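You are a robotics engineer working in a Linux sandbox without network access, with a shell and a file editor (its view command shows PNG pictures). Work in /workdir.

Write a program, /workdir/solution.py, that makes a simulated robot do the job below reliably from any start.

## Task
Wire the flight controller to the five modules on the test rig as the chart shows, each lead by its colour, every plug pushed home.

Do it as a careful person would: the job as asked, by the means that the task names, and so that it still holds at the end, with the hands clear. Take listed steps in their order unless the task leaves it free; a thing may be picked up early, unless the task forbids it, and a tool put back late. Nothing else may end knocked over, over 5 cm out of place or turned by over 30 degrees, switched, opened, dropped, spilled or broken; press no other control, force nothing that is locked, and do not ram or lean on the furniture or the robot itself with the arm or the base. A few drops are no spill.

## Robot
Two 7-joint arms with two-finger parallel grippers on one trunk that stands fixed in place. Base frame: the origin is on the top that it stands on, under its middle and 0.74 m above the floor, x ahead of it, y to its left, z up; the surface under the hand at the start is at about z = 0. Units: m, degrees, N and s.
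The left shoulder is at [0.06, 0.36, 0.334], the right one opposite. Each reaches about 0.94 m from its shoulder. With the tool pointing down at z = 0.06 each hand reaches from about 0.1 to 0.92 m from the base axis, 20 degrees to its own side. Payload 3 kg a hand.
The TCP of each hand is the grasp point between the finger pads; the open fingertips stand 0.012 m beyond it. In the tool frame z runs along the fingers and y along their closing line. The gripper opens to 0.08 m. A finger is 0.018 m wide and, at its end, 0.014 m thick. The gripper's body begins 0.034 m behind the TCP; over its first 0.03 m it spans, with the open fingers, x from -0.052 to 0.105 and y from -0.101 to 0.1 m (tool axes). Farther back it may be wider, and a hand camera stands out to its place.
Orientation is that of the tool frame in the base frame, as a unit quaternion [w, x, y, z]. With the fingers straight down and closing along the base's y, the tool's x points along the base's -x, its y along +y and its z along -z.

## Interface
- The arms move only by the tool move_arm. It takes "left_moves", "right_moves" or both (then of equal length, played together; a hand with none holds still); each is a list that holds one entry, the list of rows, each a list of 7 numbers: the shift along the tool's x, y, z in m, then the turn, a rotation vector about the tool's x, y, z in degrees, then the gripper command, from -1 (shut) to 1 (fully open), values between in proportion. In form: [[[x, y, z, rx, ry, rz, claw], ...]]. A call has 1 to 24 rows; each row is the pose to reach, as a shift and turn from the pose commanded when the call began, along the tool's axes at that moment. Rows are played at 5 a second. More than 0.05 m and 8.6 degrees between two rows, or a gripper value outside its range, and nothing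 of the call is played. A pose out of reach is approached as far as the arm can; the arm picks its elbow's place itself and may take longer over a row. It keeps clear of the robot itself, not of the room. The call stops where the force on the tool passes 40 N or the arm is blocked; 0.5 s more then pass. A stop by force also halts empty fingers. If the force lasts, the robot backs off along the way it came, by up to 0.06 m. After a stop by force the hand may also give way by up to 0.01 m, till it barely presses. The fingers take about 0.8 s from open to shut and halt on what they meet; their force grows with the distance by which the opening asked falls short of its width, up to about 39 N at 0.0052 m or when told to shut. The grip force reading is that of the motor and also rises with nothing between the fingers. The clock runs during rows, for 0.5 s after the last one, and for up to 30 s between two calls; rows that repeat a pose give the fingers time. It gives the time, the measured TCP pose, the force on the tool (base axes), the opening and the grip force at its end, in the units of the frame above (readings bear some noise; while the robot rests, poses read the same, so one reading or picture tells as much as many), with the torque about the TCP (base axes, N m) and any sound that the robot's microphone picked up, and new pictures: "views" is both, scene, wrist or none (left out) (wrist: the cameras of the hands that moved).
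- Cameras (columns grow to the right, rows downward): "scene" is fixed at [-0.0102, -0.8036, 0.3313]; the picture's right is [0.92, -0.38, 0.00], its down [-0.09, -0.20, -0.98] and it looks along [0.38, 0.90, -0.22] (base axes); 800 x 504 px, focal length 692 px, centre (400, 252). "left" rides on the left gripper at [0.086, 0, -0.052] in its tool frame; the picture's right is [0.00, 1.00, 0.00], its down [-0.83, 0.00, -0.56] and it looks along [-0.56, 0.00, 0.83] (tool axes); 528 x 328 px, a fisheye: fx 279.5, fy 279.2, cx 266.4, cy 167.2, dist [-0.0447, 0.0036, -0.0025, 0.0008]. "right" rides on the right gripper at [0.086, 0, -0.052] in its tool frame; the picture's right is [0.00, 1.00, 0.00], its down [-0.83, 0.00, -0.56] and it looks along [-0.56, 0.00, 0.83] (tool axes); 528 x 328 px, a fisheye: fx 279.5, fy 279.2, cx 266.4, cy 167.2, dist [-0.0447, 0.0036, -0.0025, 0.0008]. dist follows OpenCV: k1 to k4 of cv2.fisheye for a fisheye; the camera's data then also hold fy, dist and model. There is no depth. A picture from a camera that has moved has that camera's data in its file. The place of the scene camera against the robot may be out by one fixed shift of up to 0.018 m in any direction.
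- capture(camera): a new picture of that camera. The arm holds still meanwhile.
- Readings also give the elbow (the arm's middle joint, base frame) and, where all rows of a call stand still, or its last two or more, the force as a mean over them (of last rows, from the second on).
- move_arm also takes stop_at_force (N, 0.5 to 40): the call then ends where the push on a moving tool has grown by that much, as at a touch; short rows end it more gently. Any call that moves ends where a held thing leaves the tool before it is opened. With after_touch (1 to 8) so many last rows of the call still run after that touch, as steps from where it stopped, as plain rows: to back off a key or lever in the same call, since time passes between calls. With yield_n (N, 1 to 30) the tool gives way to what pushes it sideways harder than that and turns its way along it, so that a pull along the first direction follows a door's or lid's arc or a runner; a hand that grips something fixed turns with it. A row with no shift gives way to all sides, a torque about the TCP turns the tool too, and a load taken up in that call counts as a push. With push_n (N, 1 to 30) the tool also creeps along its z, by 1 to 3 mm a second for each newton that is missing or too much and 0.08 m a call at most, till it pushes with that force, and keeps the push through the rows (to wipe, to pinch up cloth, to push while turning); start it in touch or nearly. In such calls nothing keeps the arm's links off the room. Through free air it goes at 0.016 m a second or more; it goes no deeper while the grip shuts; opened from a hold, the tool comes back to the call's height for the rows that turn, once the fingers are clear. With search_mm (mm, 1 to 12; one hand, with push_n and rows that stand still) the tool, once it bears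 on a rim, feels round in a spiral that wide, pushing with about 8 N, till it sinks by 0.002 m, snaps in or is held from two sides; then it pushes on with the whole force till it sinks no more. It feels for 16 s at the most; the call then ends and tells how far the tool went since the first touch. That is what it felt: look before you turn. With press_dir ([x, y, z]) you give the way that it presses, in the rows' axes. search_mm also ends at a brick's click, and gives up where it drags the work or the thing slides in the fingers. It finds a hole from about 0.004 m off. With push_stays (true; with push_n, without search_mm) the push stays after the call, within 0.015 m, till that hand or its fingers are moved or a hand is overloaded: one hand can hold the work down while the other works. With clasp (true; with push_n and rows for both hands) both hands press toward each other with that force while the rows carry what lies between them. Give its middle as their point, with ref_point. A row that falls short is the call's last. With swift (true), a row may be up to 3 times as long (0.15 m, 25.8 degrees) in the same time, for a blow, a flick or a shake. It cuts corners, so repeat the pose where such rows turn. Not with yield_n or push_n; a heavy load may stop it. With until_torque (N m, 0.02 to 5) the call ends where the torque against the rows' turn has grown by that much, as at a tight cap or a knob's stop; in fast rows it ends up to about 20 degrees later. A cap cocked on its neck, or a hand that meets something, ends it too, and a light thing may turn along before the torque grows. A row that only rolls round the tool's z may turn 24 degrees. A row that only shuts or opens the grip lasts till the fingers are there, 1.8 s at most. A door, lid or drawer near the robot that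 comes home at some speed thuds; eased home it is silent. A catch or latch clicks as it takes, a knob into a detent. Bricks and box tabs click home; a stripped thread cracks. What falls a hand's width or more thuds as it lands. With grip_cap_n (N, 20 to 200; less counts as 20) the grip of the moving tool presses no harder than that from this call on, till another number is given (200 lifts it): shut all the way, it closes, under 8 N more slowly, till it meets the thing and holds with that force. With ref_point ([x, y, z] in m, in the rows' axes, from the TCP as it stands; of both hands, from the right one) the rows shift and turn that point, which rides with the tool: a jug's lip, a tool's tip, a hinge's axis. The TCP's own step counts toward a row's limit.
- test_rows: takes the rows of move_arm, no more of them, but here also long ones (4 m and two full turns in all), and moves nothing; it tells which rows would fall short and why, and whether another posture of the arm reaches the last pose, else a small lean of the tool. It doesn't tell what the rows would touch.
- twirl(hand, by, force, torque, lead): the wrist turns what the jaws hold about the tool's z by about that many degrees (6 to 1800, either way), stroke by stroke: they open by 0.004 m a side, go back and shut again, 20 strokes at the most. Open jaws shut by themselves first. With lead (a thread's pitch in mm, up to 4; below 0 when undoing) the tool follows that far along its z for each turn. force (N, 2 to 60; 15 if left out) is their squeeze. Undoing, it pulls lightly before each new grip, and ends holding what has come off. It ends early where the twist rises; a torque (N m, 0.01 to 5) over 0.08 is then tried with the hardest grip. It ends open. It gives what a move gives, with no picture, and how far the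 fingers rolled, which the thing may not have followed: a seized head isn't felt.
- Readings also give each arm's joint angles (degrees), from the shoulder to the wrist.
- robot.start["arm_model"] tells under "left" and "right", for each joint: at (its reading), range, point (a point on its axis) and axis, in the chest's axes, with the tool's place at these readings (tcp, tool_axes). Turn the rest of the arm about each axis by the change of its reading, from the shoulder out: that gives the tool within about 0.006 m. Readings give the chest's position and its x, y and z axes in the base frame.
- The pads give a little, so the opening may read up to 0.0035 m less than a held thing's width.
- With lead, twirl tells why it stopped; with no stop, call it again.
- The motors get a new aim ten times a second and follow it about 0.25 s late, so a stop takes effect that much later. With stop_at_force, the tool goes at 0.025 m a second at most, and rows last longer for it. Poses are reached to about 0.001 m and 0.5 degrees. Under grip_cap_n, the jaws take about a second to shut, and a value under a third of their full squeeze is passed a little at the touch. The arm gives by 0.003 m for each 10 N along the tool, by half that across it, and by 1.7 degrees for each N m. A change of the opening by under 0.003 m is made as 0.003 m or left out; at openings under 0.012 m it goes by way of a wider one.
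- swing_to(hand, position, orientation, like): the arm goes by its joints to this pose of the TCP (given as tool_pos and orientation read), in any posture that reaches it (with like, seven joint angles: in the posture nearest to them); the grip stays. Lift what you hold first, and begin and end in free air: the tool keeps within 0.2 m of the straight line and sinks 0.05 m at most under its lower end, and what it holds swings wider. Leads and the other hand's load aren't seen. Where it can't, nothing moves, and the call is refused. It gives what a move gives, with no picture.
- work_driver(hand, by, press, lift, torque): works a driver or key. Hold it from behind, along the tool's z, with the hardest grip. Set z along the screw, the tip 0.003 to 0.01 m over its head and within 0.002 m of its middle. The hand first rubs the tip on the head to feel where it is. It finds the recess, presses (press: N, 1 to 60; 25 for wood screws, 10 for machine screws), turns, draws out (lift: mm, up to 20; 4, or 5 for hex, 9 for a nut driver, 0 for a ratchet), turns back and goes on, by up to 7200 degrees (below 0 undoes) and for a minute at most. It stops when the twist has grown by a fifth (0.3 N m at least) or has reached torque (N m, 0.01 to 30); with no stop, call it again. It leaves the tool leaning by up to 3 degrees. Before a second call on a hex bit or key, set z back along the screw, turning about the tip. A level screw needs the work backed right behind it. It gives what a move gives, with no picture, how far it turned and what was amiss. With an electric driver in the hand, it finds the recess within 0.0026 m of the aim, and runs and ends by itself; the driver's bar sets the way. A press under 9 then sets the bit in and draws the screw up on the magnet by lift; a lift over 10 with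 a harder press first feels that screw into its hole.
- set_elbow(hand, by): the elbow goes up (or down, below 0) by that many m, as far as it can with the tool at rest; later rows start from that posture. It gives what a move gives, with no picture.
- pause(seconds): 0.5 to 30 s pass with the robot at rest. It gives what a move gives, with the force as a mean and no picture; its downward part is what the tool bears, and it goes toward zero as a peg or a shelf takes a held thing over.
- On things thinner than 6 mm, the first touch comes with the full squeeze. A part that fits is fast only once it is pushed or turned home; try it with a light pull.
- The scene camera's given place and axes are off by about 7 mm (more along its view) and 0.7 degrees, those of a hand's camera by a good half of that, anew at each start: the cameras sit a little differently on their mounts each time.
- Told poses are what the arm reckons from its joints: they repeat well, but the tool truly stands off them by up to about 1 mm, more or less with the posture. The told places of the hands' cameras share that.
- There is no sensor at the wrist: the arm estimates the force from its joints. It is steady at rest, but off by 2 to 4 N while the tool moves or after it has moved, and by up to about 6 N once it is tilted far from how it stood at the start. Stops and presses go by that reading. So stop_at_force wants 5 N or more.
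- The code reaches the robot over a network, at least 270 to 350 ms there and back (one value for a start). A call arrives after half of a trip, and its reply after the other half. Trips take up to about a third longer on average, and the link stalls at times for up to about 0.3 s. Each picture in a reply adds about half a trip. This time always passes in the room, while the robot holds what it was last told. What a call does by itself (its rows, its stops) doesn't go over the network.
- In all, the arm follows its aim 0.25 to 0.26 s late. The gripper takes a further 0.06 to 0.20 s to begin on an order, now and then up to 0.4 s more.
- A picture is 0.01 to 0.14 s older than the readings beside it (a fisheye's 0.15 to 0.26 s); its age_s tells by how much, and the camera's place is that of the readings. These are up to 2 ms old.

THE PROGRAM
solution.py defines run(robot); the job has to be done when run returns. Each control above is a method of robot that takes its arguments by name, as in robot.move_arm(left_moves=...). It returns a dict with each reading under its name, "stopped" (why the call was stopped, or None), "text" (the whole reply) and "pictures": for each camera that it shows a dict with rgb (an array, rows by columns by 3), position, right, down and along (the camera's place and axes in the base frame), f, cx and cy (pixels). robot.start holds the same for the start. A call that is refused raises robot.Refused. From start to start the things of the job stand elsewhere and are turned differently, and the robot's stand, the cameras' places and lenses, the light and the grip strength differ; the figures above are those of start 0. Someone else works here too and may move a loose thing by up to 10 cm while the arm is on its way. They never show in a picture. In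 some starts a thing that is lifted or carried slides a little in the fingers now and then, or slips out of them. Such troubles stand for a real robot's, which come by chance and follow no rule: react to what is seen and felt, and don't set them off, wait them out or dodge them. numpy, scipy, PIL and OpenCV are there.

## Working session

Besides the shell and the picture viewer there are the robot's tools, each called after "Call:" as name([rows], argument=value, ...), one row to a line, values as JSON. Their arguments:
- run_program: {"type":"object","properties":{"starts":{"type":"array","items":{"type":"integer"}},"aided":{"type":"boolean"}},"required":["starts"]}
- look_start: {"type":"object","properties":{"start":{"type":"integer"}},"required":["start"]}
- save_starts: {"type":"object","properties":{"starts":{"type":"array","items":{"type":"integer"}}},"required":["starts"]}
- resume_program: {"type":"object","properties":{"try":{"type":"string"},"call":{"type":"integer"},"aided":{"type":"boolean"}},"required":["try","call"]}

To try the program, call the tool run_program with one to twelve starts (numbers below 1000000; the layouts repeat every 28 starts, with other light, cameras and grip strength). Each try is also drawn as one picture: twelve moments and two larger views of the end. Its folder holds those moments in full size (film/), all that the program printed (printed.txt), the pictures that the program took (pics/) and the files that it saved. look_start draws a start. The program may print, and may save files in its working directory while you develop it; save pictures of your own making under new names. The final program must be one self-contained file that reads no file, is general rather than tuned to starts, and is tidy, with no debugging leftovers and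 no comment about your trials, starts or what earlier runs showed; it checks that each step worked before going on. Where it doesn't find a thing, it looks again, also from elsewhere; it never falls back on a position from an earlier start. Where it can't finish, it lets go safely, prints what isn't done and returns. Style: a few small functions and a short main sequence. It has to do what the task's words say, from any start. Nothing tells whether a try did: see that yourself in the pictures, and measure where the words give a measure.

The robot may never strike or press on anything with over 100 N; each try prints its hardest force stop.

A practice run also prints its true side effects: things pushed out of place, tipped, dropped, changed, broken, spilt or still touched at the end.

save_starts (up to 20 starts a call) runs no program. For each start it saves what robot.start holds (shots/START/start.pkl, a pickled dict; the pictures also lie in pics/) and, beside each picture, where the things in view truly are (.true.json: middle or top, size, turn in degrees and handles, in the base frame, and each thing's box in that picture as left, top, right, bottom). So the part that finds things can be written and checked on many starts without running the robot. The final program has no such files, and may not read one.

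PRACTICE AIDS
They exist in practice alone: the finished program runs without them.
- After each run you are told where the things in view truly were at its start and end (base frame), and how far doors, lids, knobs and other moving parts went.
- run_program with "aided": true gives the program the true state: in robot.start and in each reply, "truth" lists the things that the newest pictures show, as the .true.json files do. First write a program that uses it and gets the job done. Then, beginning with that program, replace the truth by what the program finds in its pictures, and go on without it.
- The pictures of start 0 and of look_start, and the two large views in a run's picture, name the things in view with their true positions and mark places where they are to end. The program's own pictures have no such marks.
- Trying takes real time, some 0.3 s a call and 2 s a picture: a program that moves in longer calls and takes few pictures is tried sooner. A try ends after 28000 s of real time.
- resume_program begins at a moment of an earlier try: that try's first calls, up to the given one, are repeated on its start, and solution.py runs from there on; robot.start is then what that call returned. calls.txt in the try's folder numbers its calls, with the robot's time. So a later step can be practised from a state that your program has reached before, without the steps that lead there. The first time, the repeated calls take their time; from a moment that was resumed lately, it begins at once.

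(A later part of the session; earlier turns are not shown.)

View /workdir/pics/m0.png

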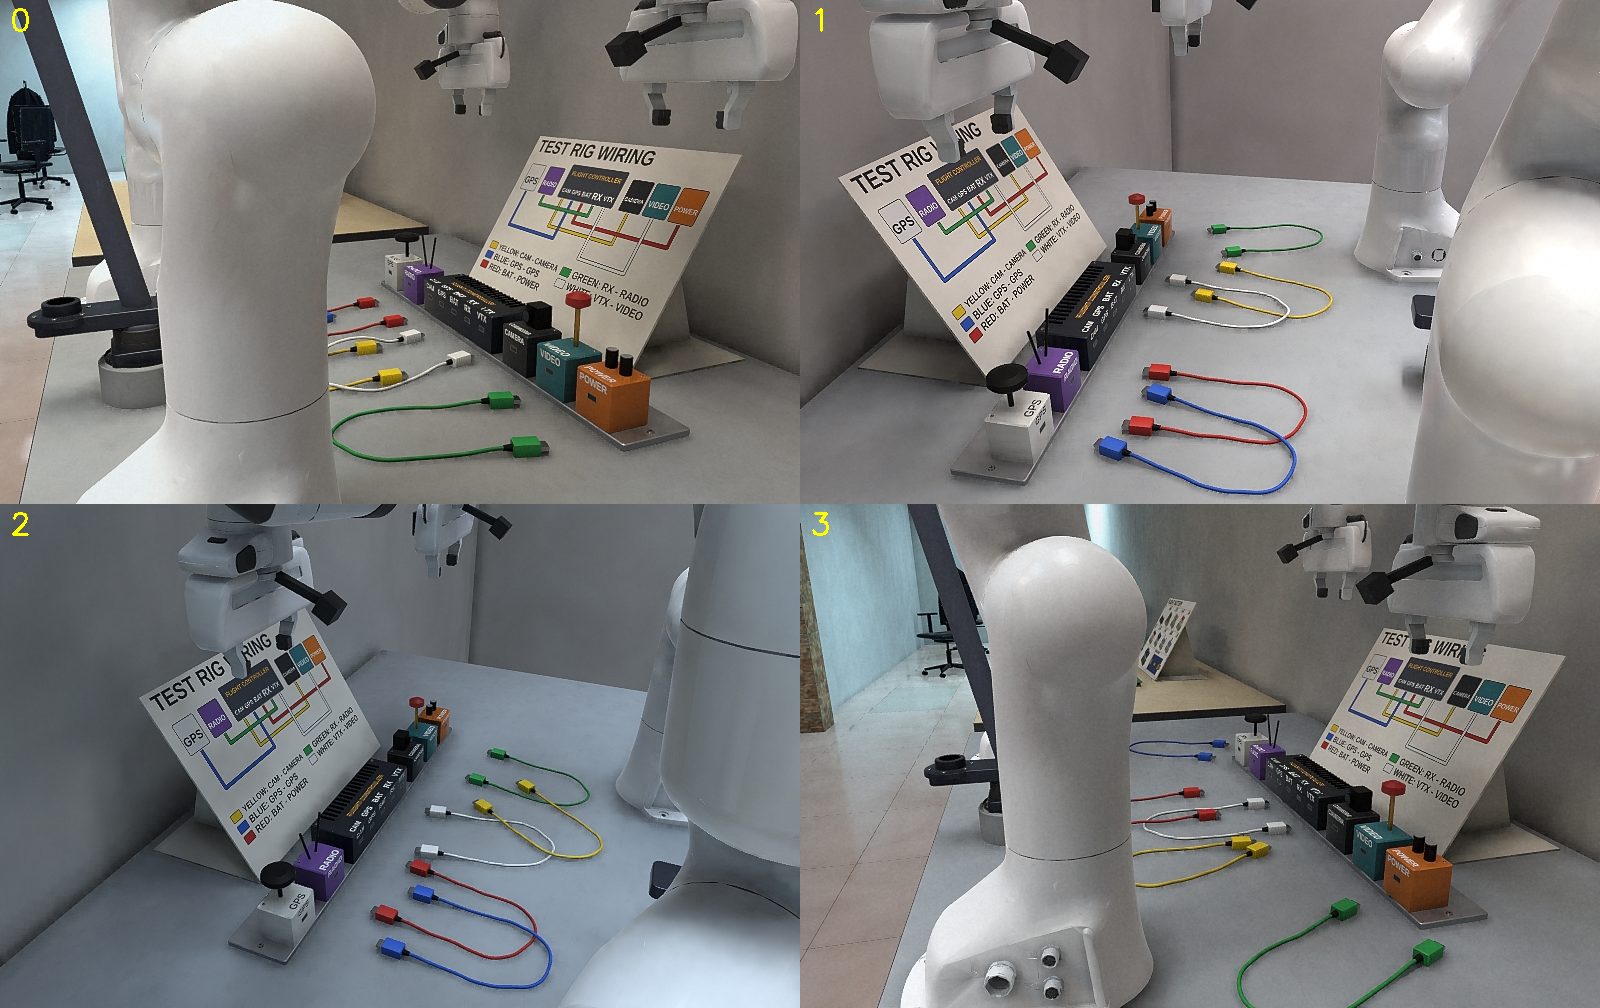

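View /workdir/pics/m4.png

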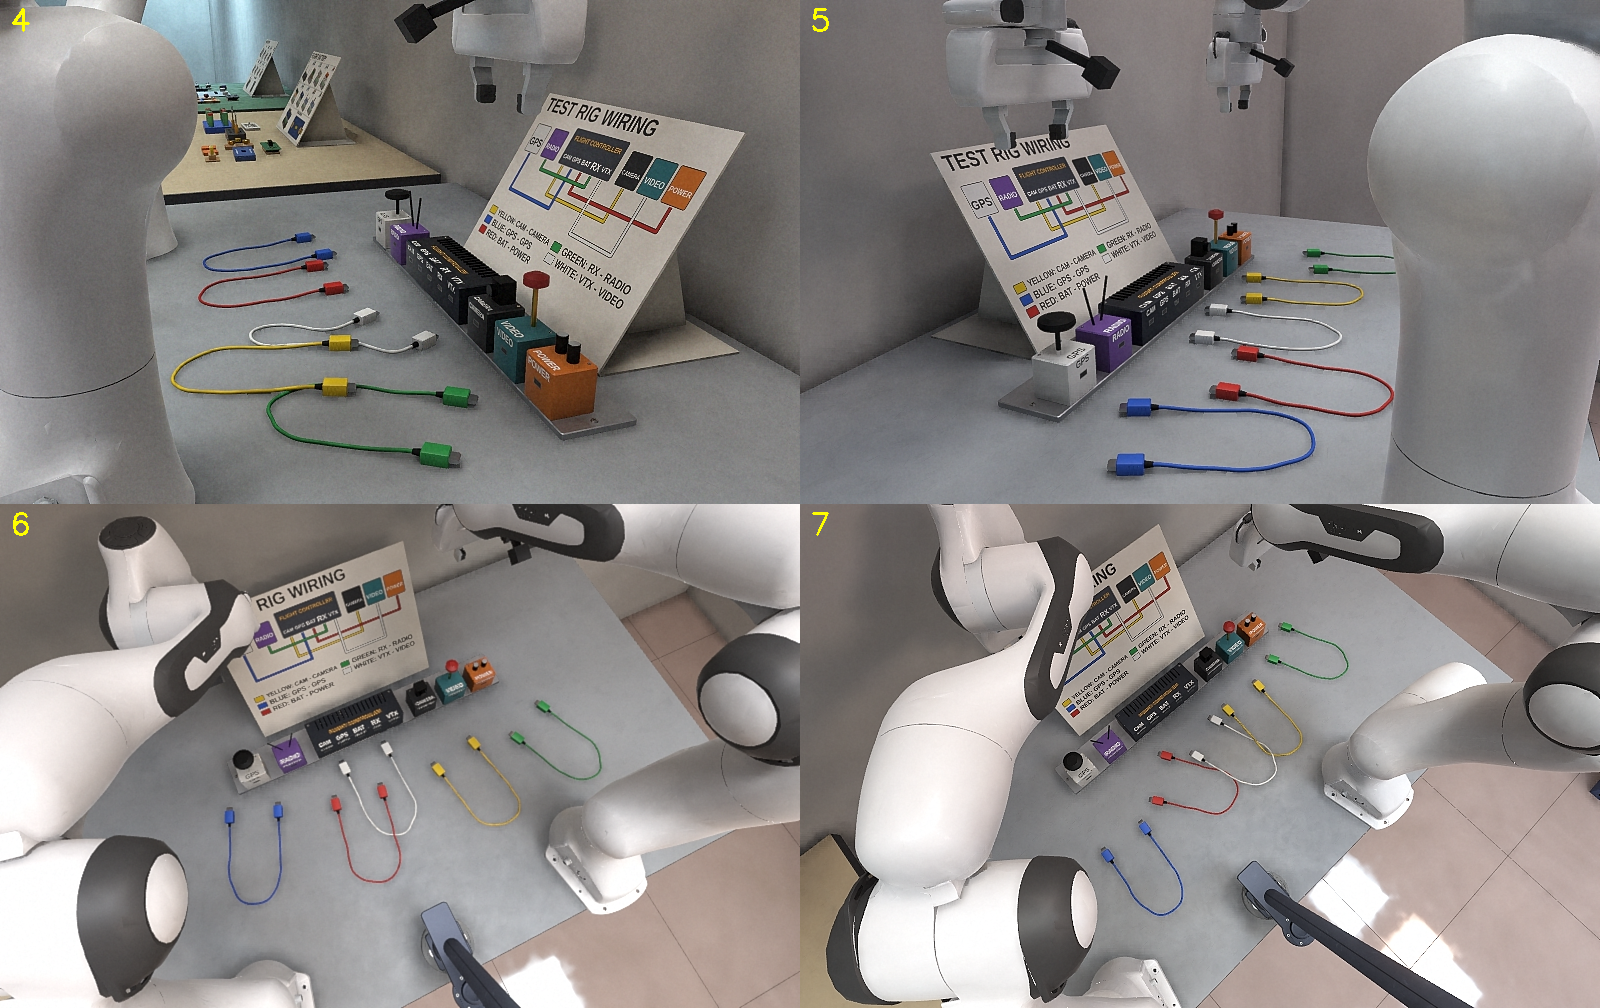

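View /workdir/pics/m8.png

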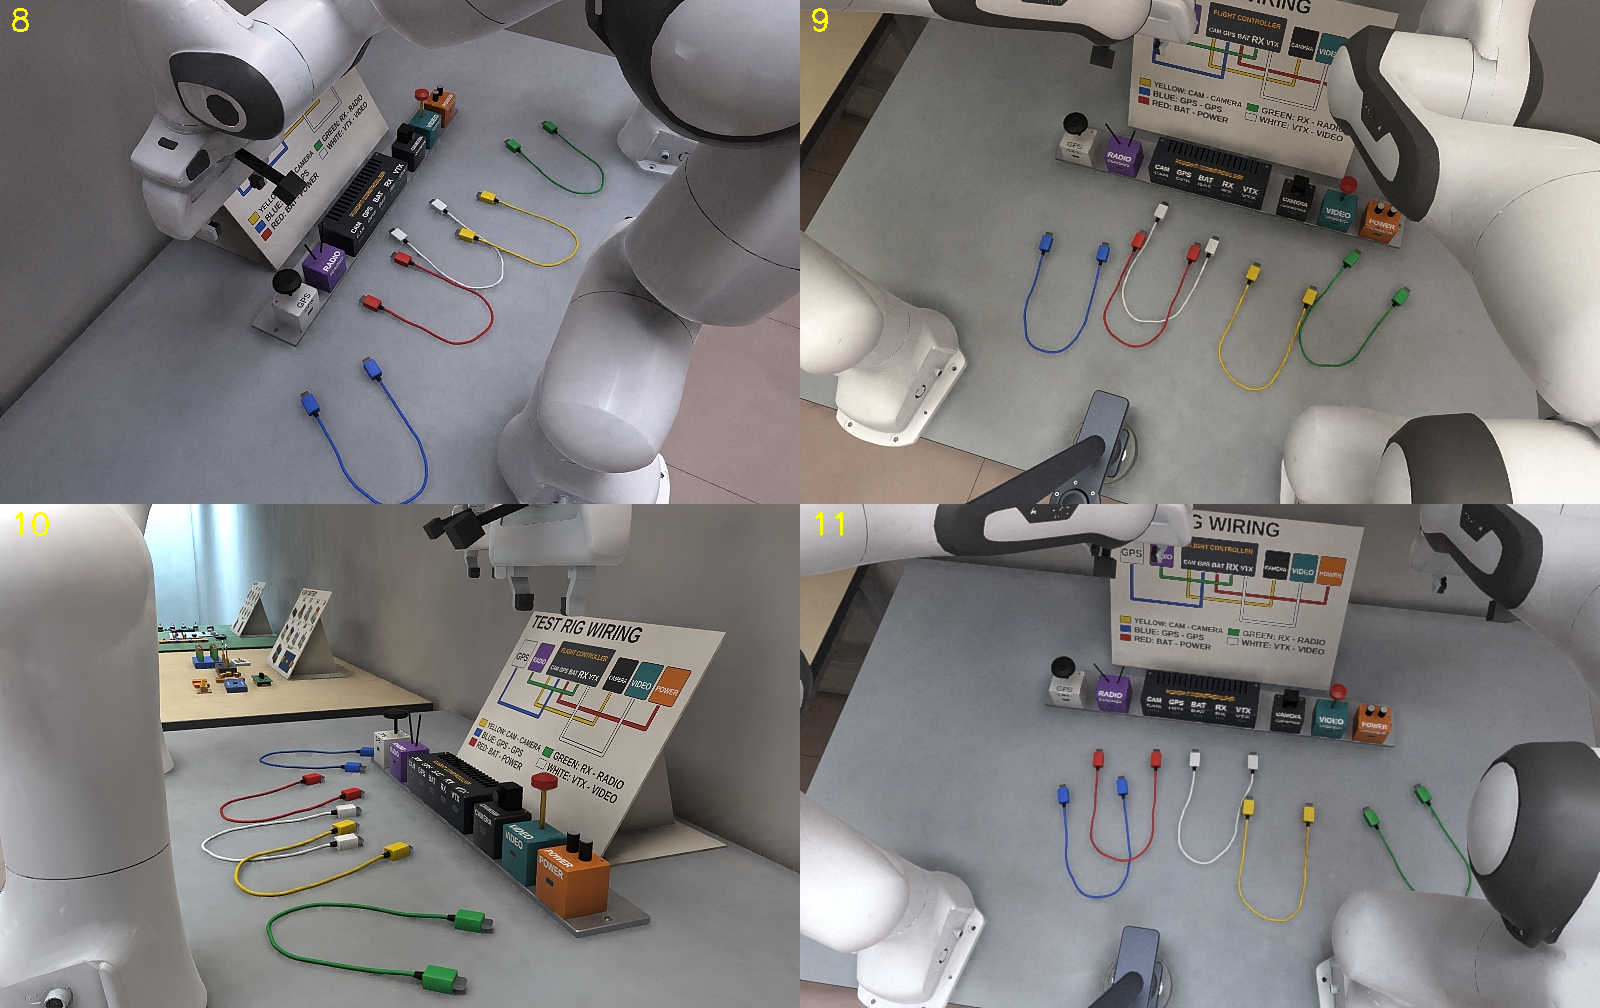

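View /workdir/pics/m12.png

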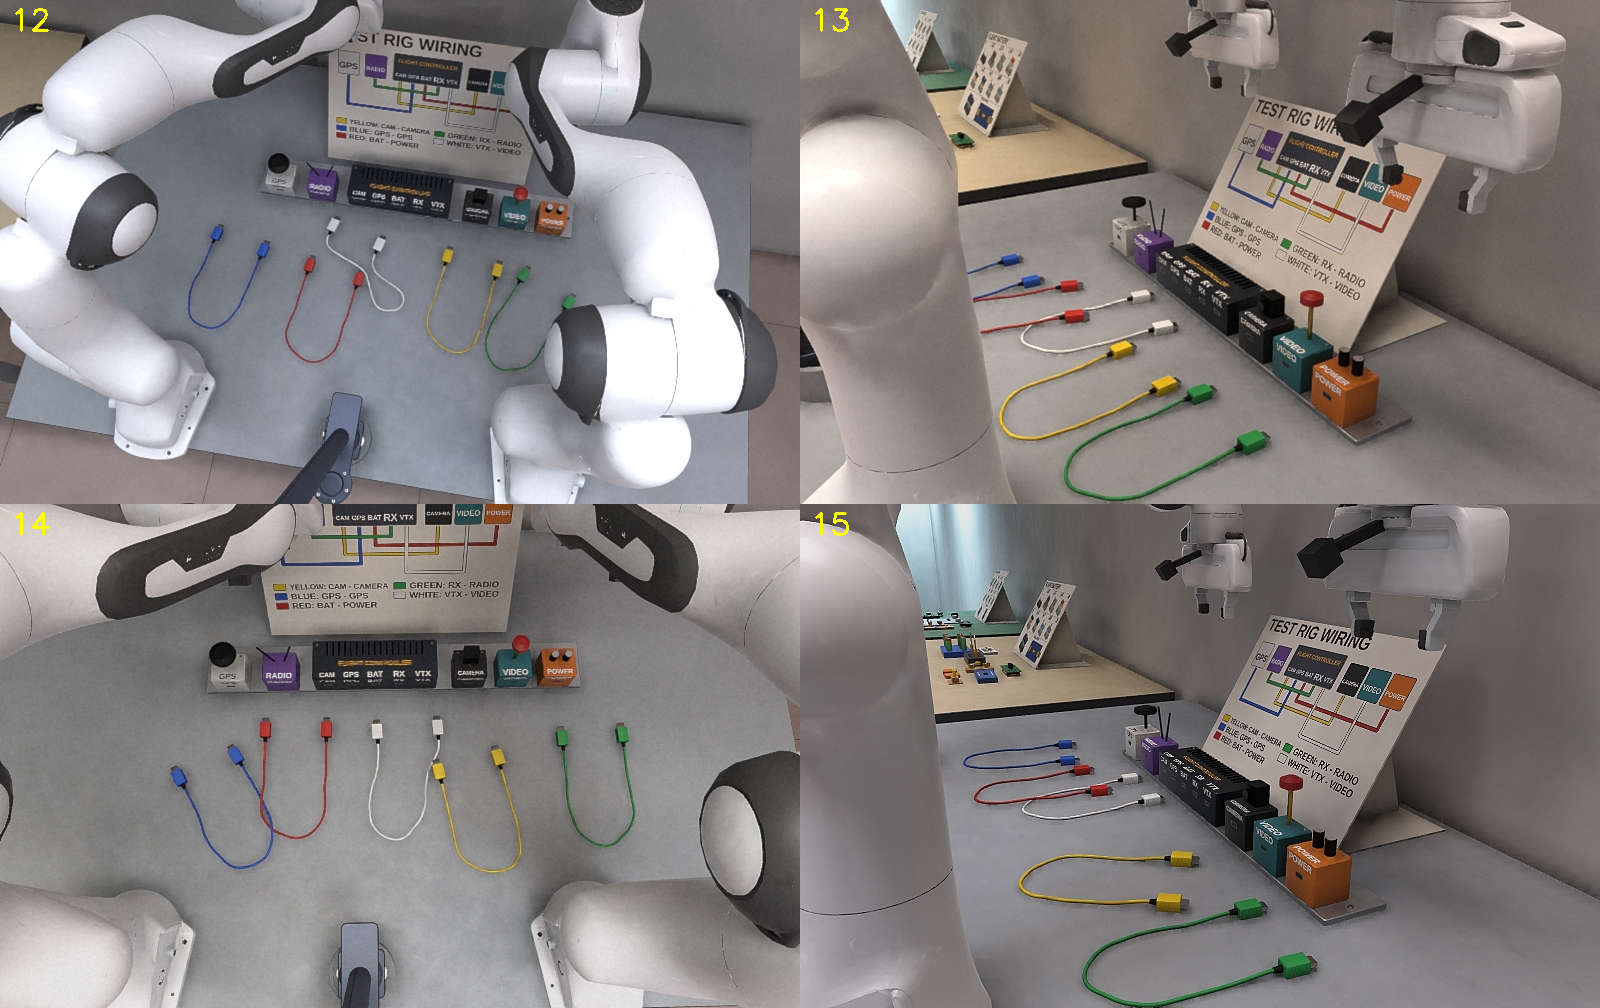

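```bash
cd /workdir; python3 -c "
import json,glob
for s in range(28):
    T={}
    for f in glob.glob(f'shots/{s}/pics/*.true.json'):
        for t in json.load(open(f))['things']:
            T[(t['name'],tuple(t['centre']))]=t
    print(s, ' | '.join(f\"{k[0].split()[0][0]}{'' if 'plug' in k[0] else k[0]} {k[1][0]:.2f},{k[1][1]:.2f},{k[1][2]*1000:.0f} {t.get('yaw',0):.0f}\" for k,t in sorted(T.items()) if 'lead' not in k[0]))
"
```

```text
0 b 0.26,0.16,7 -68 | g 0.33,-0.30,7 -107 | g 0.36,-0.20,7 -107 | r 0.35,0.20,7 -87 | r 0.35,0.10,7 -86 | w 0.35,0.03,7 -76 | w 0.37,-0.07,7 -76 | wwiring chart 0.62,0.00,133 -90 | y 0.27,-0.09,7 -94 | y 0.28,0.01,7 -94
1 b 0.37,0.10,7 -104 | b 0.39,0.20,7 -104 | g 0.34,-0.31,7 -66 | g 0.39,-0.41,7 -66 | r 0.37,0.17,7 -87 | r 0.38,0.06,7 -87 | w 0.41,-0.19,7 -94 | w 0.42,-0.08,7 -94 | wwiring chart 0.67,-0.09,133 -91 | y 0.34,-0.25,7 -101 | y 0.36,-0.15,7 -101
2 b 0.35,0.04,7 -91 | b 0.35,0.15,7 -91 | g 0.35,-0.37,7 -97 | g 0.36,-0.27,7 -97 | r 0.37,-0.00,7 -95 | r 0.38,0.10,7 -93 | w 0.37,-0.04,7 -78 | w 0.40,-0.14,7 -78 | wwiring chart 0.67,-0.10,133 -90 | y 0.28,-0.28,7 -123 | y 0.33,-0.19,7 -121
3 b 0.36,0.28,7 -122 | b 0.42,0.37,7 -122 | g 0.35,-0.34,7 -67 | g 0.39,-0.43,7 -67 | r 0.28,-0.03,7 -89 | r 0.28,0.08,7 -92 | w 0.36,-0.10,7 -93 | w 0.37,0.00,7 -95 | wwiring chart 0.62,-0.05,133 -90 | y 0.30,-0.14,7 -100 | y 0.31,-0.17,7 -64
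4 b 0.35,0.30,7 -81 | b 0.36,0.20,7 -81 | g 0.34,-0.38,7 -123 | g 0.40,-0.29,7 -124 | r 0.34,0.15,7 -86 | r 0.34,0.05,7 -86 | w 0.36,-0.06,7 -62 | w 0.41,-0.15,7 -62 | wwiring chart 0.67,-0.08,133 -91 | y 0.28,-0.23,7 -108 | y 0.31,-0.13,7 -106
5 b 0.35,0.31,7 -66 | b 0.40,0.22,7 -66 | g 0.32,-0.35,7 -69 | g 0.36,-0.45,7 -69 | r 0.32,0.14,7 -83 | r 0.33,0.04,7 -83 | w 0.40,0.01,7 -78 | w 0.42,-0.09,7 -78 | wwiring chart 0.67,-0.05,133 -90 | y 0.39,-0.16,7 -71 | y 0.42,-0.25,7 -71
6 b 0.39,0.20,7 -109 | b 0.43,0.30,7 -109 | g 0.32,-0.35,7 -66 | g 0.36,-0.44,7 -66 | r 0.34,-0.02,7 -99 | r 0.35,0.09,7 -99 | w 0.42,0.04,7 -89 | w 0.42,-0.07,7 -89 | wwiring chart 0.67,-0.04,133 -90 | y 0.33,-0.15,7 -78 | y 0.35,-0.25,7 -78
7 b 0.29,0.10,7 -96 | b 0.30,0.20,7 -96 | g 0.40,-0.43,7 -65 | g 0.44,-0.53,7 -65 | r 0.32,0.04,7 -54 | r 0.39,-0.05,7 -59 | w 0.34,-0.11,7 -75 | w 0.37,-0.20,7 -71 | wwiring chart 0.67,-0.14,133 -91 | y 0.37,-0.35,7 -93 | y 0.37,-0.25,7 -91
8 b 0.34,0.35,7 -121 | b 0.39,0.44,7 -121 | g 0.27,-0.31,7 -119 | g 0.32,-0.22,7 -119 | r 0.39,0.14,7 -93 | r 0.40,0.25,7 -93 | w 0.38,0.00,7 -109 | w 0.42,0.10,7 -110 | wwiring chart 0.67,0.05,133 -90 | y 0.31,-0.06,7 -90 | y 0.31,0.04,7 -89
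9 b 0.30,0.22,7 -85 | b 0.31,0.12,7 -85 | g 0.37,-0.40,7 -116 | g 0.42,-0.30,7 -116 | r 0.35,0.06,7 -97 | r 0.35,-0.04,7 -95 | w 0.37,-0.07,7 -96 | w 0.41,0.04,7 -97 | wwiring chart 0.67,-0.05,133 -90 | y 0.33,-0.25,7 -98 | y 0.34,-0.15,7 -98
10 b 0.42,0.22,7 -121 | b 0.47,0.31,7 -121 | g 0.32,-0.41,7 -129 | g 0.38,-0.33,7 -129 | r 0.34,0.18,7 -68 | r 0.38,0.08,7 -68 | w 0.32,-0.10,7 -84 | w 0.35,0.01,7 -90 | wwiring chart 0.67,-0.05,133 -90 | y 0.33,-0.05,7 -67 | y 0.37,-0.15,7 -68
11 b 0.29,0.19,7 -73 | b 0.32,0.09,7 -73 | g 0.32,-0.35,7 -58 | g 0.38,-0.43,7 -58 | r 0.37,0.14,7 -82 | r 0.38,0.04,7 -82 | w 0.39,-0.03,7 -85 | w 0.40,-0.13,7 -85 | wwiring chart 0.67,-0.05,133 -91 | y 0.31,-0.14,7 -89 | y 0.31,-0.24,7 -89
12 b 0.34,0.23,7 -101 | b 0.36,0.34,7 -101 | g 0.33,-0.39,7 -114 | g 0.37,-0.30,7 -115 | r 0.31,0.03,7 -97 | r 0.32,0.13,7 -97 | w 0.39,0.00,7 -105 | w 0.41,0.10,7 -105 | wwiring chart 0.66,-0.07,133 -90 | y 0.37,-0.24,7 -98 | y 0.39,-0.14,7 -98
13 b 0.29,0.24,7 -87 | b 0.29,0.14,7 -91 | g 0.37,-0.27,7 -89 | g 0.37,-0.38,7 -89 | r 0.31,-0.01,8 -105 | r 0.34,0.09,7 -106 | w 0.40,-0.11,7 -99 | w 0.42,-0.01,7 -99 | wwiring chart 0.66,-0.09,133 -90 | y 0.33,-0.13,7 -84 | y 0.34,-0.24,7 -84
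14 b 0.31,0.31,7 -61 | b 0.35,0.21,7 -59 | g 0.37,-0.34,7 -87 | g 0.38,-0.45,7 -87 | r 0.39,0.06,7 -91 | r 0.40,0.17,7 -90 | w 0.39,-0.03,7 -87 | w 0.39,-0.13,7 -87 | wwiring chart 0.67,-0.05,133 -90 | y 0.32,-0.13,7 -77 | y 0.34,-0.23,7 -77
15 b 0.35,0.25,7 -102 | b 0.38,0.35,7 -102 | g 0.39,-0.43,7 -95 | g 0.40,-0.33,7 -95 | r 0.36,0.08,7 -97 | r 0.36,0.19,7 -92 | w 0.42,0.01,7 -89 | w 0.42,0.11,7 -91 | wwiring chart 0.67,-0.05,133 -90 | y 0.33,-0.28,7 -122 | y 0.39,-0.19,7 -122
16 b 0.38,0.13,7 -99 | b 0.40,0.23,7 -99 | g 0.36,-0.55,7 -95 | g 0.37,-0.45,7 -95 | r 0.36,0.08,7 -67 | r 0.40,-0.02,7 -67 | w 0.36,-0.12,7 -80 | w 0.38,-0.22,7 -80 | wwiring chart 0.66,-0.13,133 -89 | y 0.36,-0.27,7 -77 | y 0.39,-0.37,7 -77
17 b 0.26,0.19,7 -73 | b 0.29,0.09,8 -74 | g 0.34,-0.29,7 -103 | g 0.36,-0.18,7 -103 | r 0.32,0.04,7 -113 | r 0.36,0.14,7 -113 | w 0.41,-0.08,7 -92 | w 0.41,0.02,7 -92 | wwiring chart 0.67,-0.05,133 -90 | y 0.29,-0.13,7 -75 | y 0.33,-0.24,7 -91
18 b 0.29,0.14,7 -63 | b 0.34,0.05,7 -63 | g 0.38,-0.36,7 -63 | g 0.42,-0.46,7 -63 | r 0.37,0.11,7 -68 | r 0.41,0.01,7 -68 | w 0.41,-0.23,7 -94 | w 0.41,-0.12,7 -93 | wwiring chart 0.67,-0.10,133 -90 | y 0.30,-0.08,7 -75 | y 0.33,-0.18,7 -75
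19 b 0.35,0.34,7 -64 | b 0.39,0.25,7 -64 | g 0.38,-0.32,7 -85 | g 0.39,-0.42,7 -85 | r 0.36,0.06,7 -91 | r 0.37,0.16,7 -91 | w 0.40,0.00,7 -83 | w 0.41,-0.10,7 -83 | wwiring chart 0.67,0.00,133 -90 | y 0.33,-0.12,7 -88 | y 0.33,-0.23,7 -88
20 b 0.42,0.26,7 -118 | b 0.47,0.35,7 -118 | g 0.34,-0.40,7 -112 | g 0.38,-0.31,7 -112 | r 0.34,0.18,7 -74 | r 0.37,0.08,7 -74 | w 0.36,0.03,7 -87 | w 0.37,-0.07,7 -87 | wwiring chart 0.67,-0.07,133 -89 | y 0.31,-0.03,7 -76 | y 0.33,-0.14,7 -80
21 b 0.30,0.14,7 -124 | b 0.36,0.22,7 -124 | g 0.31,-0.40,7 -72 | g 0.34,-0.50,7 -72 | r 0.39,0.05,7 -80 | r 0.42,-0.06,7 -85 | w 0.35,-0.12,7 -102 | w 0.38,-0.02,7 -99 | wwiring chart 0.67,-0.14,133 -91 | y 0.35,-0.35,7 -94 | y 0.35,-0.25,7 -94
22 b 0.36,0.22,7 -91 | b 0.36,0.33,7 -91 | g 0.36,-0.23,7 -78 | g 0.39,-0.33,7 -78 | r 0.35,0.28,7 -80 | r 0.37,0.18,7 -81 | w 0.35,0.13,7 -76 | w 0.37,0.03,7 -76 | wwiring chart 0.66,0.07,133 -90 | y 0.29,-0.04,7 -55 | y 0.35,-0.12,7 -55
23 b 0.39,0.33,7 -109 | b 0.42,0.42,7 -109 | g 0.41,-0.25,7 -78 | g 0.43,-0.35,7 -78 | r 0.38,0.18,7 -102 | r 0.40,0.28,7 -102 | w 0.35,0.13,7 -69 | w 0.39,0.03,7 -69 | wwiring chart 0.67,0.05,133 -90 | y 0.32,0.05,7 -74 | y 0.35,-0.05,7 -74
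24 b 0.37,0.24,7 -123 | b 0.43,0.33,7 -123 | g 0.33,-0.22,7 -62 | g 0.37,-0.31,7 -62 | r 0.34,0.18,7 -81 | r 0.35,0.07,7 -81 | w 0.40,-0.04,7 -85 | w 0.41,-0.15,7 -85 | wwiring chart 0.67,-0.05,133 -90 | y 0.27,-0.07,7 -83 | y 0.28,-0.17,7 -84
25 b 0.28,0.08,7 -117 | b 0.33,0.17,7 -117 | g 0.32,-0.45,7 -124 | g 0.38,-0.36,7 -124 | r 0.36,0.01,7 -70 | r 0.39,-0.09,7 -77 | w 0.35,-0.15,7 -89 | w 0.40,-0.04,7 -88 | wwiring chart 0.67,-0.10,133 -90 | y 0.34,-0.31,7 -96 | y 0.36,-0.21,7 -97
26 b 0.28,0.20,9 -76 | b 0.31,0.14,7 -57 | g 0.35,-0.42,7 -95 | g 0.35,-0.32,7 -95 | r 0.36,0.07,7 -95 | r 0.37,0.17,7 -99 | w 0.39,0.10,7 -89 | w 0.39,0.00,7 -89 | wwiring chart 0.66,-0.05,133 -90 | y 0.32,-0.08,7 -74 | y 0.34,-0.18,7 -74
27 b 0.33,0.34,7 -61 | b 0.38,0.25,7 -61 | g 0.35,-0.44,7 -92 | g 0.35,-0.34,7 -92 | r 0.30,0.03,7 -107 | r 0.33,0.13,7 -107 | w 0.36,-0.00,7 -69 | w 0.40,-0.10,7 -71 | wwiring chart 0.67,-0.01,133 -90 | y 0.40,-0.16,7 -96 | y 0.41,-0.06,7 -88
```

```bash
cd /workdir; mkdir -p dev; cat > dev/common.py <<'E'
import pickle, numpy as np, cv2, json, glob
def proj(p, P):
    P=np.asarray(P,float); d=P-np.asarray(p['position'])
    x=d@np.asarray(p['right']); y=d@np.asarray(p['down']); z=d@np.asarray(p['along'])
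    if p.get('model')=='fisheye':
        r=np.hypot(x,y)+1e-12; th=np.arctan2(r,z); k=p['dist']
        td=th*(1+k[0]*th**2+k[1]*th**4+k[2]*th**6+k[3]*th**8)
        return np.stack([p['cx']+p['f']*td*x/r, p['cy']+p['fy']*td*y/r],-1)
    return np.stack([p['cx']+p['f']*x/z, p['cy']+p['f']*y/z],-1)
def plane(p,o,u,v,w,h,res):
    a,b=np.meshgrid(np.arange(int(w/res))*res,np.arange(int(h/res))*res)
    P=np.asarray(o)+a[...,None]*np.asarray(u)+b[...,None]*np.asarray(v)
    uv=proj(p,P).astype(np.float32)
    return cv2.remap(p['rgb'],uv[...,0],uv[...,1],cv2.INTER_CUBIC)
def truth(s):
    T={}
    for f in glob.glob(f'/workdir/shots/{s}/pics/*.true.json'):
        for t in json.load(open(f))['things']:
            T[(t['name'],tuple(t['centre']))]=t
    return list(T.values())
def loadpic(f):
    p=json.load(open(f.replace('.png','.json')))
    for k in ('position','right','down','along','dist'):
        if k in p: p[k]=np.array(p[k])
    p['rgb']=cv2.imread(f)[...,::-1].copy()
    return p
def tile(ims,n):
    h=max(i.shape[0] for i in ims); w=max(i.shape[1] for i in ims)
    ims=[np.pad(i,((0,h-i.shape[0]),(0,w-i.shape[1]),(0,0))) for i in ims]
    while len(ims)%n: ims.append(np.zeros_like(ims[0]))
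    return np.vstack([np.hstack(ims[k:k+n]) for k in range(0,len(ims),n)])
def save(f,rgb): cv2.imwrite(f,np.ascontiguousarray(rgb[...,::-1]))
E
python3 -c "
import sys; sys.path.insert(0,'dev')
from common import *
ims=[]
for s in range(28):
    d=pickle.load(open(f'shots/{s}/start.pkl','rb'))
    c=[t for t in truth(s) if 'chart' in t['name']][0]['centre']
    v=np.array([-0.135,0,-0.265]); v/=np.linalg.norm(v)
    o=np.array([c[0]-0.096,c[1]+0.22,0])-v*0.31
    im=plane(d['pictures']['scene'],o,[0,-1,0],v,0.44,0.32,0.0012)
    ims.append(cv2.putText(im,str(s),(10,30),0,1,(255,0,255),2))
save('pics/charts.png',tile(ims,5))
"
```

```text
(no output)
```

View /workdir/pics/charts.png

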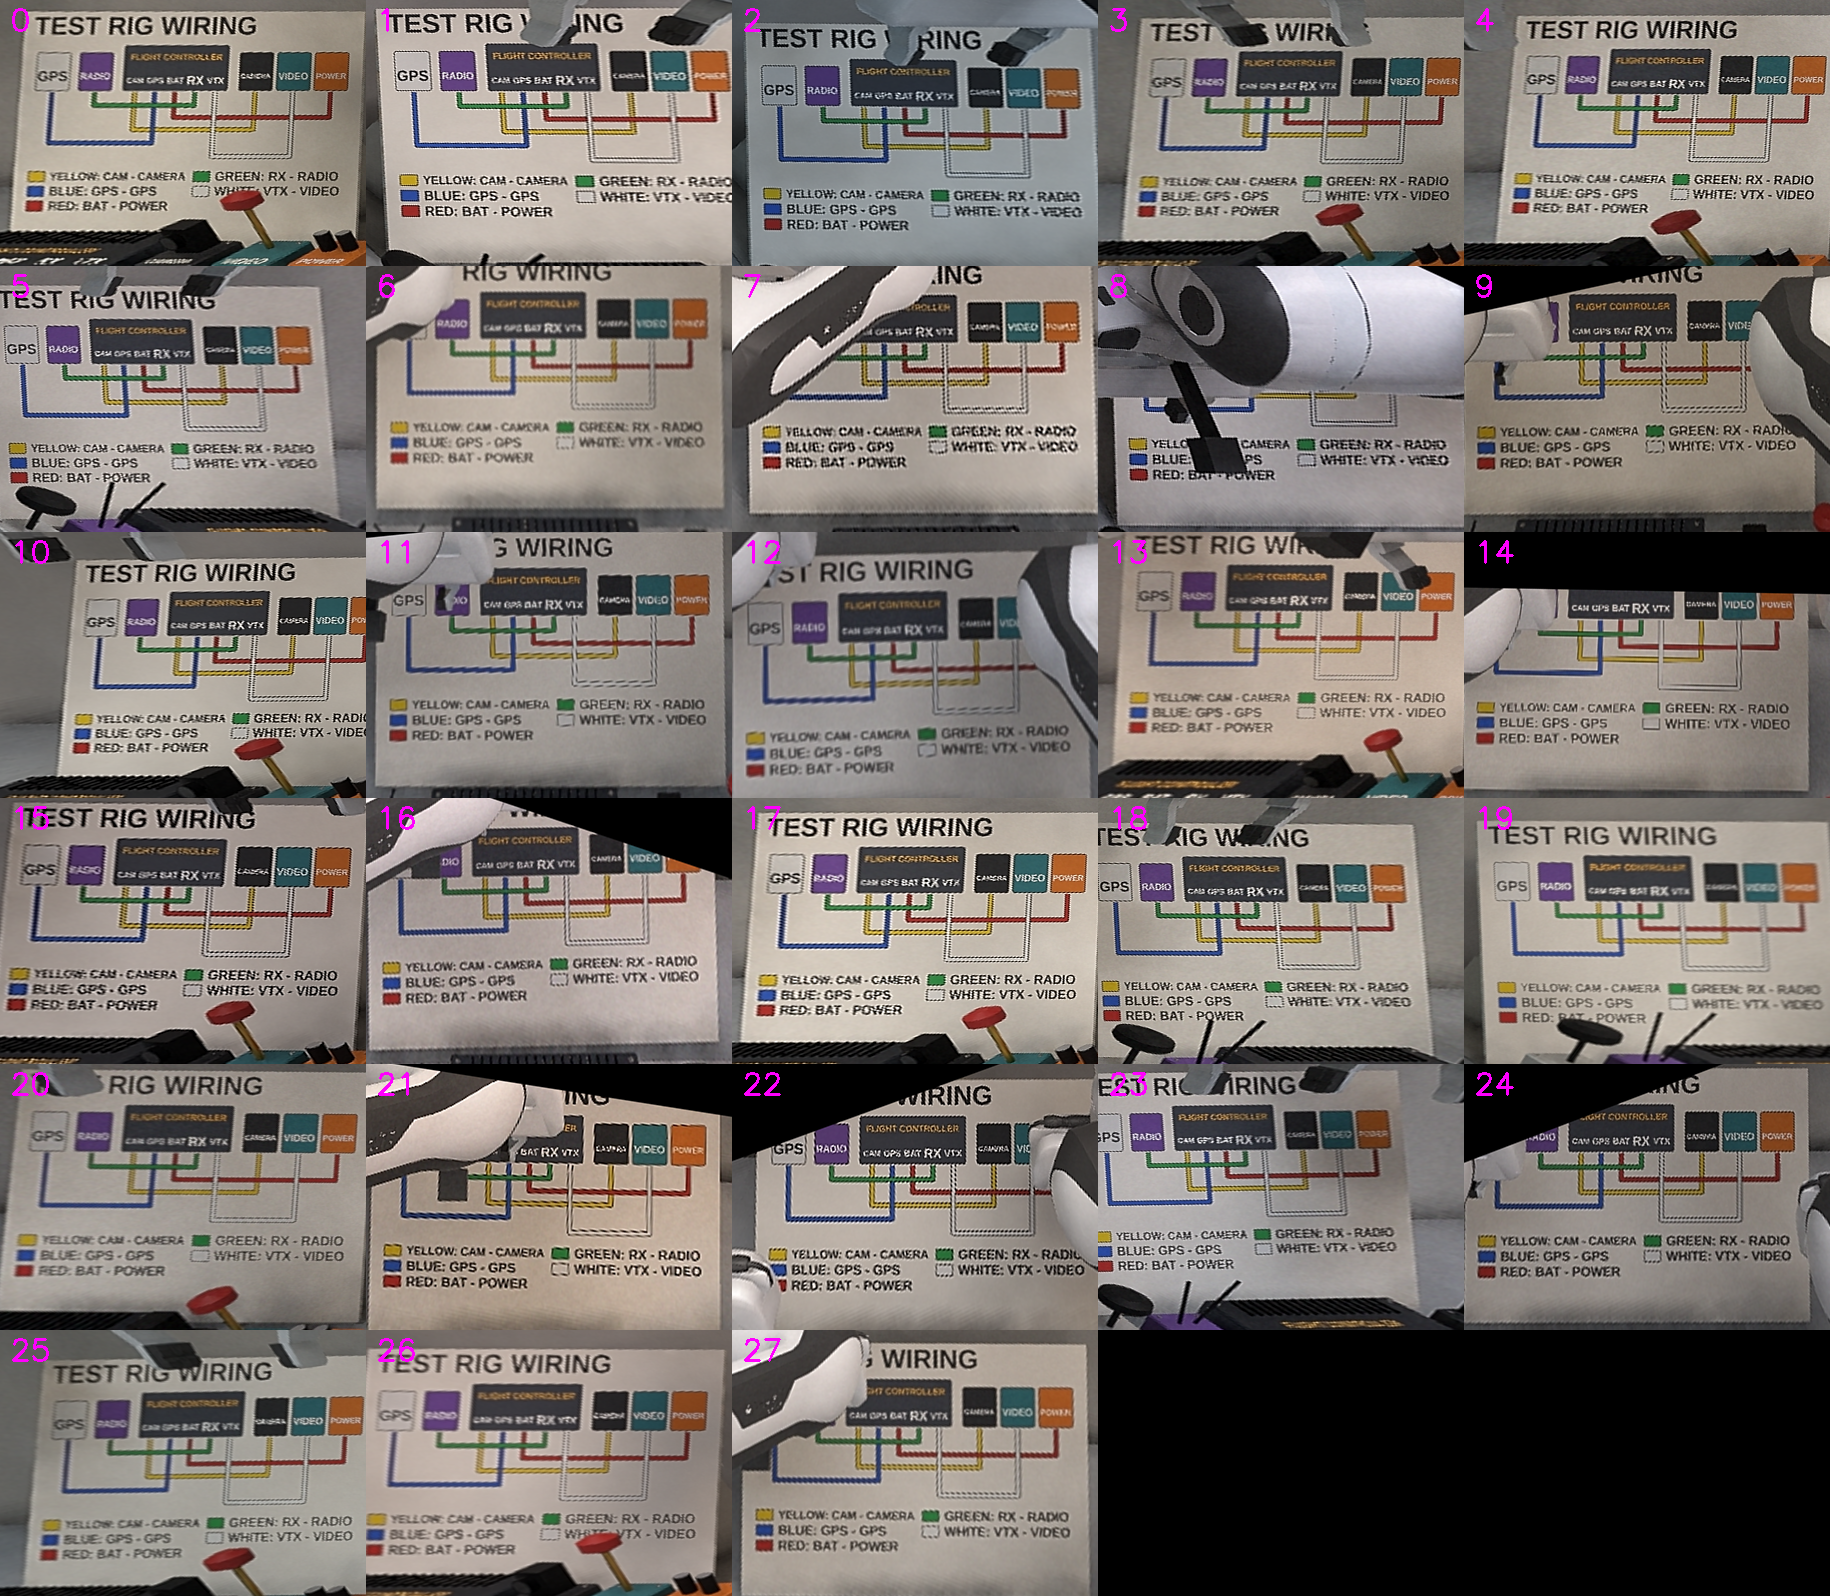

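```bash
cd /workdir; cat > dev/motion.py <<'E'
import numpy as np, cv2, time, pickle
from scipy.spatial.transform import Rotation as Rot
DOWN=np.diag([-1.,1,-1])
def ori(yaw=0,tilt=0):
    return Rot.from_euler('ZY',[yaw,-tilt],degrees=True).as_matrix()@DOWN
class Arm:
    def __init__(s,robot,name):
        s.r=robot; s.n=name; s.claw=1.0; s.read(robot.start); s.cp=s.p.copy(); s.cR=s.R.copy()
    def read(s,d):
        s.d=d; s.p=np.array(d[s.n+'_tool_pos']); q=d[s.n+'_orientation']; s.R=Rot.from_quat([*q[1:],q[0]]).as_matrix()
        s.F=np.array(d[s.n+'_ft_force']); s.w=d[s.n+'_grip_width']
    def go(s,p=None,R=None,claw=None,step=0.04,turn=8,hold=0,views='none',**kw):
        p=s.cp if p is None else np.array(p,float); R=s.cR if R is None else R
        if claw is not None: s.claw=claw
        while True:
            dp=s.cR.T@(p-s.cp); dr=Rot.from_matrix(s.cR.T@R).as_rotvec(degrees=True)
            n=max(1,int(np.ceil(max(np.linalg.norm(dp)/step,np.linalg.norm(dr)/turn))))
            m=min(n,24-hold)
            rows=[[*map(float,dp*k/n),*map(float,dr*k/n),float(s.claw)] for k in range(1,m+1)]
            if m==n: rows+=[rows[-1]]*hold
            t=time.time()
            d=s.r.move_arm(**{s.n+'_moves':[rows]},views=views if m==n else 'none',**kw)
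            s.cp=s.cp+s.cR@(dp*m/n); s.cR=s.cR@Rot.from_rotvec(dr*m/n,degrees=True).as_matrix()
            s.read(d)
            print(s.n,'t',d['clock'],'p',s.p,'err',np.round((s.p-s.cp)*1000,1),np.round(Rot.from_matrix(s.R@s.cR.T).as_rotvec(degrees=True),2),'F',s.F,'w',s.w,d['stopped'],'real %.1f'%(time.time()-t))
            if d['stopped'] or np.linalg.norm(s.p-s.cp)>0.01:
                print(d['text']); s.cp=s.p.copy(); s.cR=s.R.copy(); return d
            if m==n: return d
E
cat dev/motion.py > solution.py; cat >> solution.py <<'E'
def run(robot):
    L=Arm(robot,'left'); R=Arm(robot,'right')
    L.go([0.35,0.4,0.33]); R.go([0.35,-0.3,0.33])
    for y in (-0.25,-0.1,0.05):
        R.go([0.30,y,0.22],ori(0,-20),hold=1,views='wrist')
    R.go([0.36,0.1,0.15],ori(0,20),hold=1,views='wrist')
    print(R.d['text'])
    for y in (0.25,0.18,0.1,0.03,-0.05,-0.13,-0.2,-0.28):
        R.go([0.37,y,0.085],ori(0,25),hold=1,views='wrist')
    R.go([0.36,-0.25,0.1],ori(0,0),hold=1,views='wrist')
    R.go([0.39,-0.2,0.045],ori(-17,0),hold=1,views='both')
    R.go([0.359,-0.2,0.03],ori(-17,0),hold=1,views='wrist')
    R.go([0.3,-0.25,0.1],ori(0,0))
    R.go([0.33,-0.3,0.06],ori(90,0))
    R.go([0.33,-0.3,0.06],ori(160,0),hold=1,views='both')
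    print(R.d['text'])
E
```

```text
(no output)
```

Call:
run_program(starts=[0], aided=true)

```text
start 0: the program ran to its end; ended at 44 s after 20 calls; force stops 0; side effects: none; picture: runs/003_start0/film.png
truly, at the start (base frame, m): yellow lead middle [0.162, -0.032, 0.003]; yellow plug middle [0.277, 0.013, 0.007], turned -94.0 degrees; yellow plug middle [0.27, -0.091, 0.007], turned -94.0 degrees; blue plug middle [0.259, 0.156, 0.007], turned -68.0 degrees; red lead middle [0.237, 0.146, 0.003]; red plug middle [0.346, 0.205, 0.007], turned -87.0 degrees; red plug middle [0.352, 0.101, 0.007], turned -86.0 degrees; green lead middle [0.236, -0.216, 0.003]; green plug middle [0.359, -0.2, 0.007], turned -107.0 degrees; green plug middle [0.328, -0.299, 0.007], turned -107.0 degrees; white lead middle [0.254, -0.047, 0.009]; white plug middle [0.348, 0.028, 0.007], turned -76.0 degrees; white plug middle [0.372, -0.073, 0.007], turned -76.0 degrees; wiring chart middle [0.619, 0.0, 0.133], turned -90.0 degrees
truly, at the end (base frame, m): yellow lead middle [0.162, -0.032, 0.003]; yellow plug middle [0.277, 0.013, 0.007], turned -94.0 degrees; yellow plug middle [0.27, -0.091, 0.007], turned -94.0 degrees; blue lead middle [0.137, 0.163, 0.004]; blue plug middle [0.224, 0.254, 0.007], turned -68.0 degrees; blue plug middle [0.259, 0.156, 0.007], turned -68.0 degrees; red lead middle [0.237, 0.146, 0.003]; red plug middle [0.346, 0.205, 0.007], turned -87.0 degrees; red plug middle [0.352, 0.101, 0.007], turned -86.0 degrees; green lead middle [0.236, -0.216, 0.003]; green plug middle [0.359, -0.2, 0.007], turned -107.0 degrees; green plug middle [0.328, -0.299, 0.007], turned -107.0 degrees; white lead middle [0.254,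 -0.047, 0.009]; white plug middle [0.348, 0.028, 0.007], turned -76.0 degrees; white plug middle [0.372, -0.073, 0.007], turned -76.0 degrees; wiring chart middle [0.619, 0.0, 0.133], turned -90.0 degrees
0.0], [0.0, 1.0, 0.0], [0.0, 0.0, 1.0]]
right t 29.2 p [ 0.3697 -0.2177  0.085 ] err [  9.7  32.3 -15. ] [  0.12 -24.93   0.  ] F [ 1.4  2.  -1.9] w 0.0799 None real 1.2
clock: 29.2
left_tool_pos: [0.3499, 0.3999, 0.3297]
left_orientation: [0.0, 0.0, 1.0, 0.0]
left_ft_force: [0.6, -1.4, 2.7]
left_torque: [0.25, 0.27, -0.02]
left_grip_width: 0.0799
left_gripper_force: 0.1
left_joint angles: [-2.7, -48.7, -4.7, 160.7, -3.8, 68.0, -4.4]
left_elbow: [-0.1231, 0.3579, 0.6039]
right_tool_pos: [0.3697, -0.2177, 0.085]
right_orientation: [0.216, 0.0, 0.977, 0.001]
right_ft_force: [1.4, 2.0, -1.9]
right_torque: [-0.3, 0.04, -0.27]
right_grip_width: 0.0799
right_gripper_force: 0.2
right_joint angles: [102.2, 29.7, -74.8, 173.7, -32.1, -28.3, 66.8]
right_elbow: [0.101, -0.1718, 0.598]
right hand out of reach, approached as far as the arm can: row 1 (row 1: the arm would meet the robot's body; short by 0.009 m and 6.0 degrees)
right joints allow a turn about the tool's z of: [50.0, 0.0]
chest position: [0.0001, -0.0001, 0.3339]
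chest axes: [[1.0, 0.0, 0.0], [0.0, 1.0, 0.0], [0.0, 0.0, 1.0]]
right t 31.4 p [ 0.3858 -0.1992  0.0501] err [-4.2  0.8  5.1] [-0.1  -2.19 -0.02] F [-19.3  -2.6   7.5] w 0.0799 None real 2.3
right t 33.0 p [ 0.3597 -0.2003  0.0304] err [ 0.7 -0.3  0.4] [-0.02 -0.11 -0.14] F [ 1.7 -0.3  0. ] w 0.0799 None real 1.4
right t 37.2 p [ 0.2998 -0.2502  0.0996] err [-0.2 -0.2 -0.4] [ 0.    0.11 -0.34] F [ 3.1 -1.9 -1.3] w 0.0799 None real 2.2
right t 40.4 p [ 0.3299 -0.3003  0.0602] err [-0.1 -0.3  0.2] [-0.08 -0.08  0.16] F [-0.9 -1.2 -0.9] w 0.0799 None real 2.0
right t 43.2 p [ 0.3305 -0.3002  0.0602] err [ 0.5 -0.2  0.2] [ 0.02  0.11 -0.15] F [ 0.4 -0.3 -0.8] w 0.0799 None real 2.5
clock: 43.2
left_tool_pos: [0.3499, 0.3999, 0.3297]
left_orientation: [0.0, 0.0, 1.0, 0.0]
left_ft_force: [0.1, -1.4, 1.4]
left_torque: [0.15, 0.17, 0.02]
left_grip_width: 0.0799
left_gripper_force: 0.0
left_joint angles: [-2.7, -48.7, -4.7, 160.7, -3.8, 68.0, -4.4]
left_elbow: [-0.123, 0.358, 0.604]
right_tool_pos: [0.3305, -0.3002, 0.0602]
right_orientation: [0.0, 0.985, -0.175, -0.001]
right_ft_force: [0.4, -0.3, -0.8]
right_torque: [-0.11, 0.06, 0.02]
right_grip_width: 0.0799
right_gripper_force: 0.0
right_joint angles: [86.3, 7.2, -57.5, 171.8, 54.9, 7.5, -185.5]
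right_elbow: [0.135, -0.281, 0.642]
right joints allow a turn about the tool's z of: [320.0, -30.0]
chest position: [0.0001, -0.0001, 0.3339]
chest axes: [[1.0, 0.0, 0.0], [0.0, 1.0, 0.0], [0.0, 0.0, 1.0]]
```

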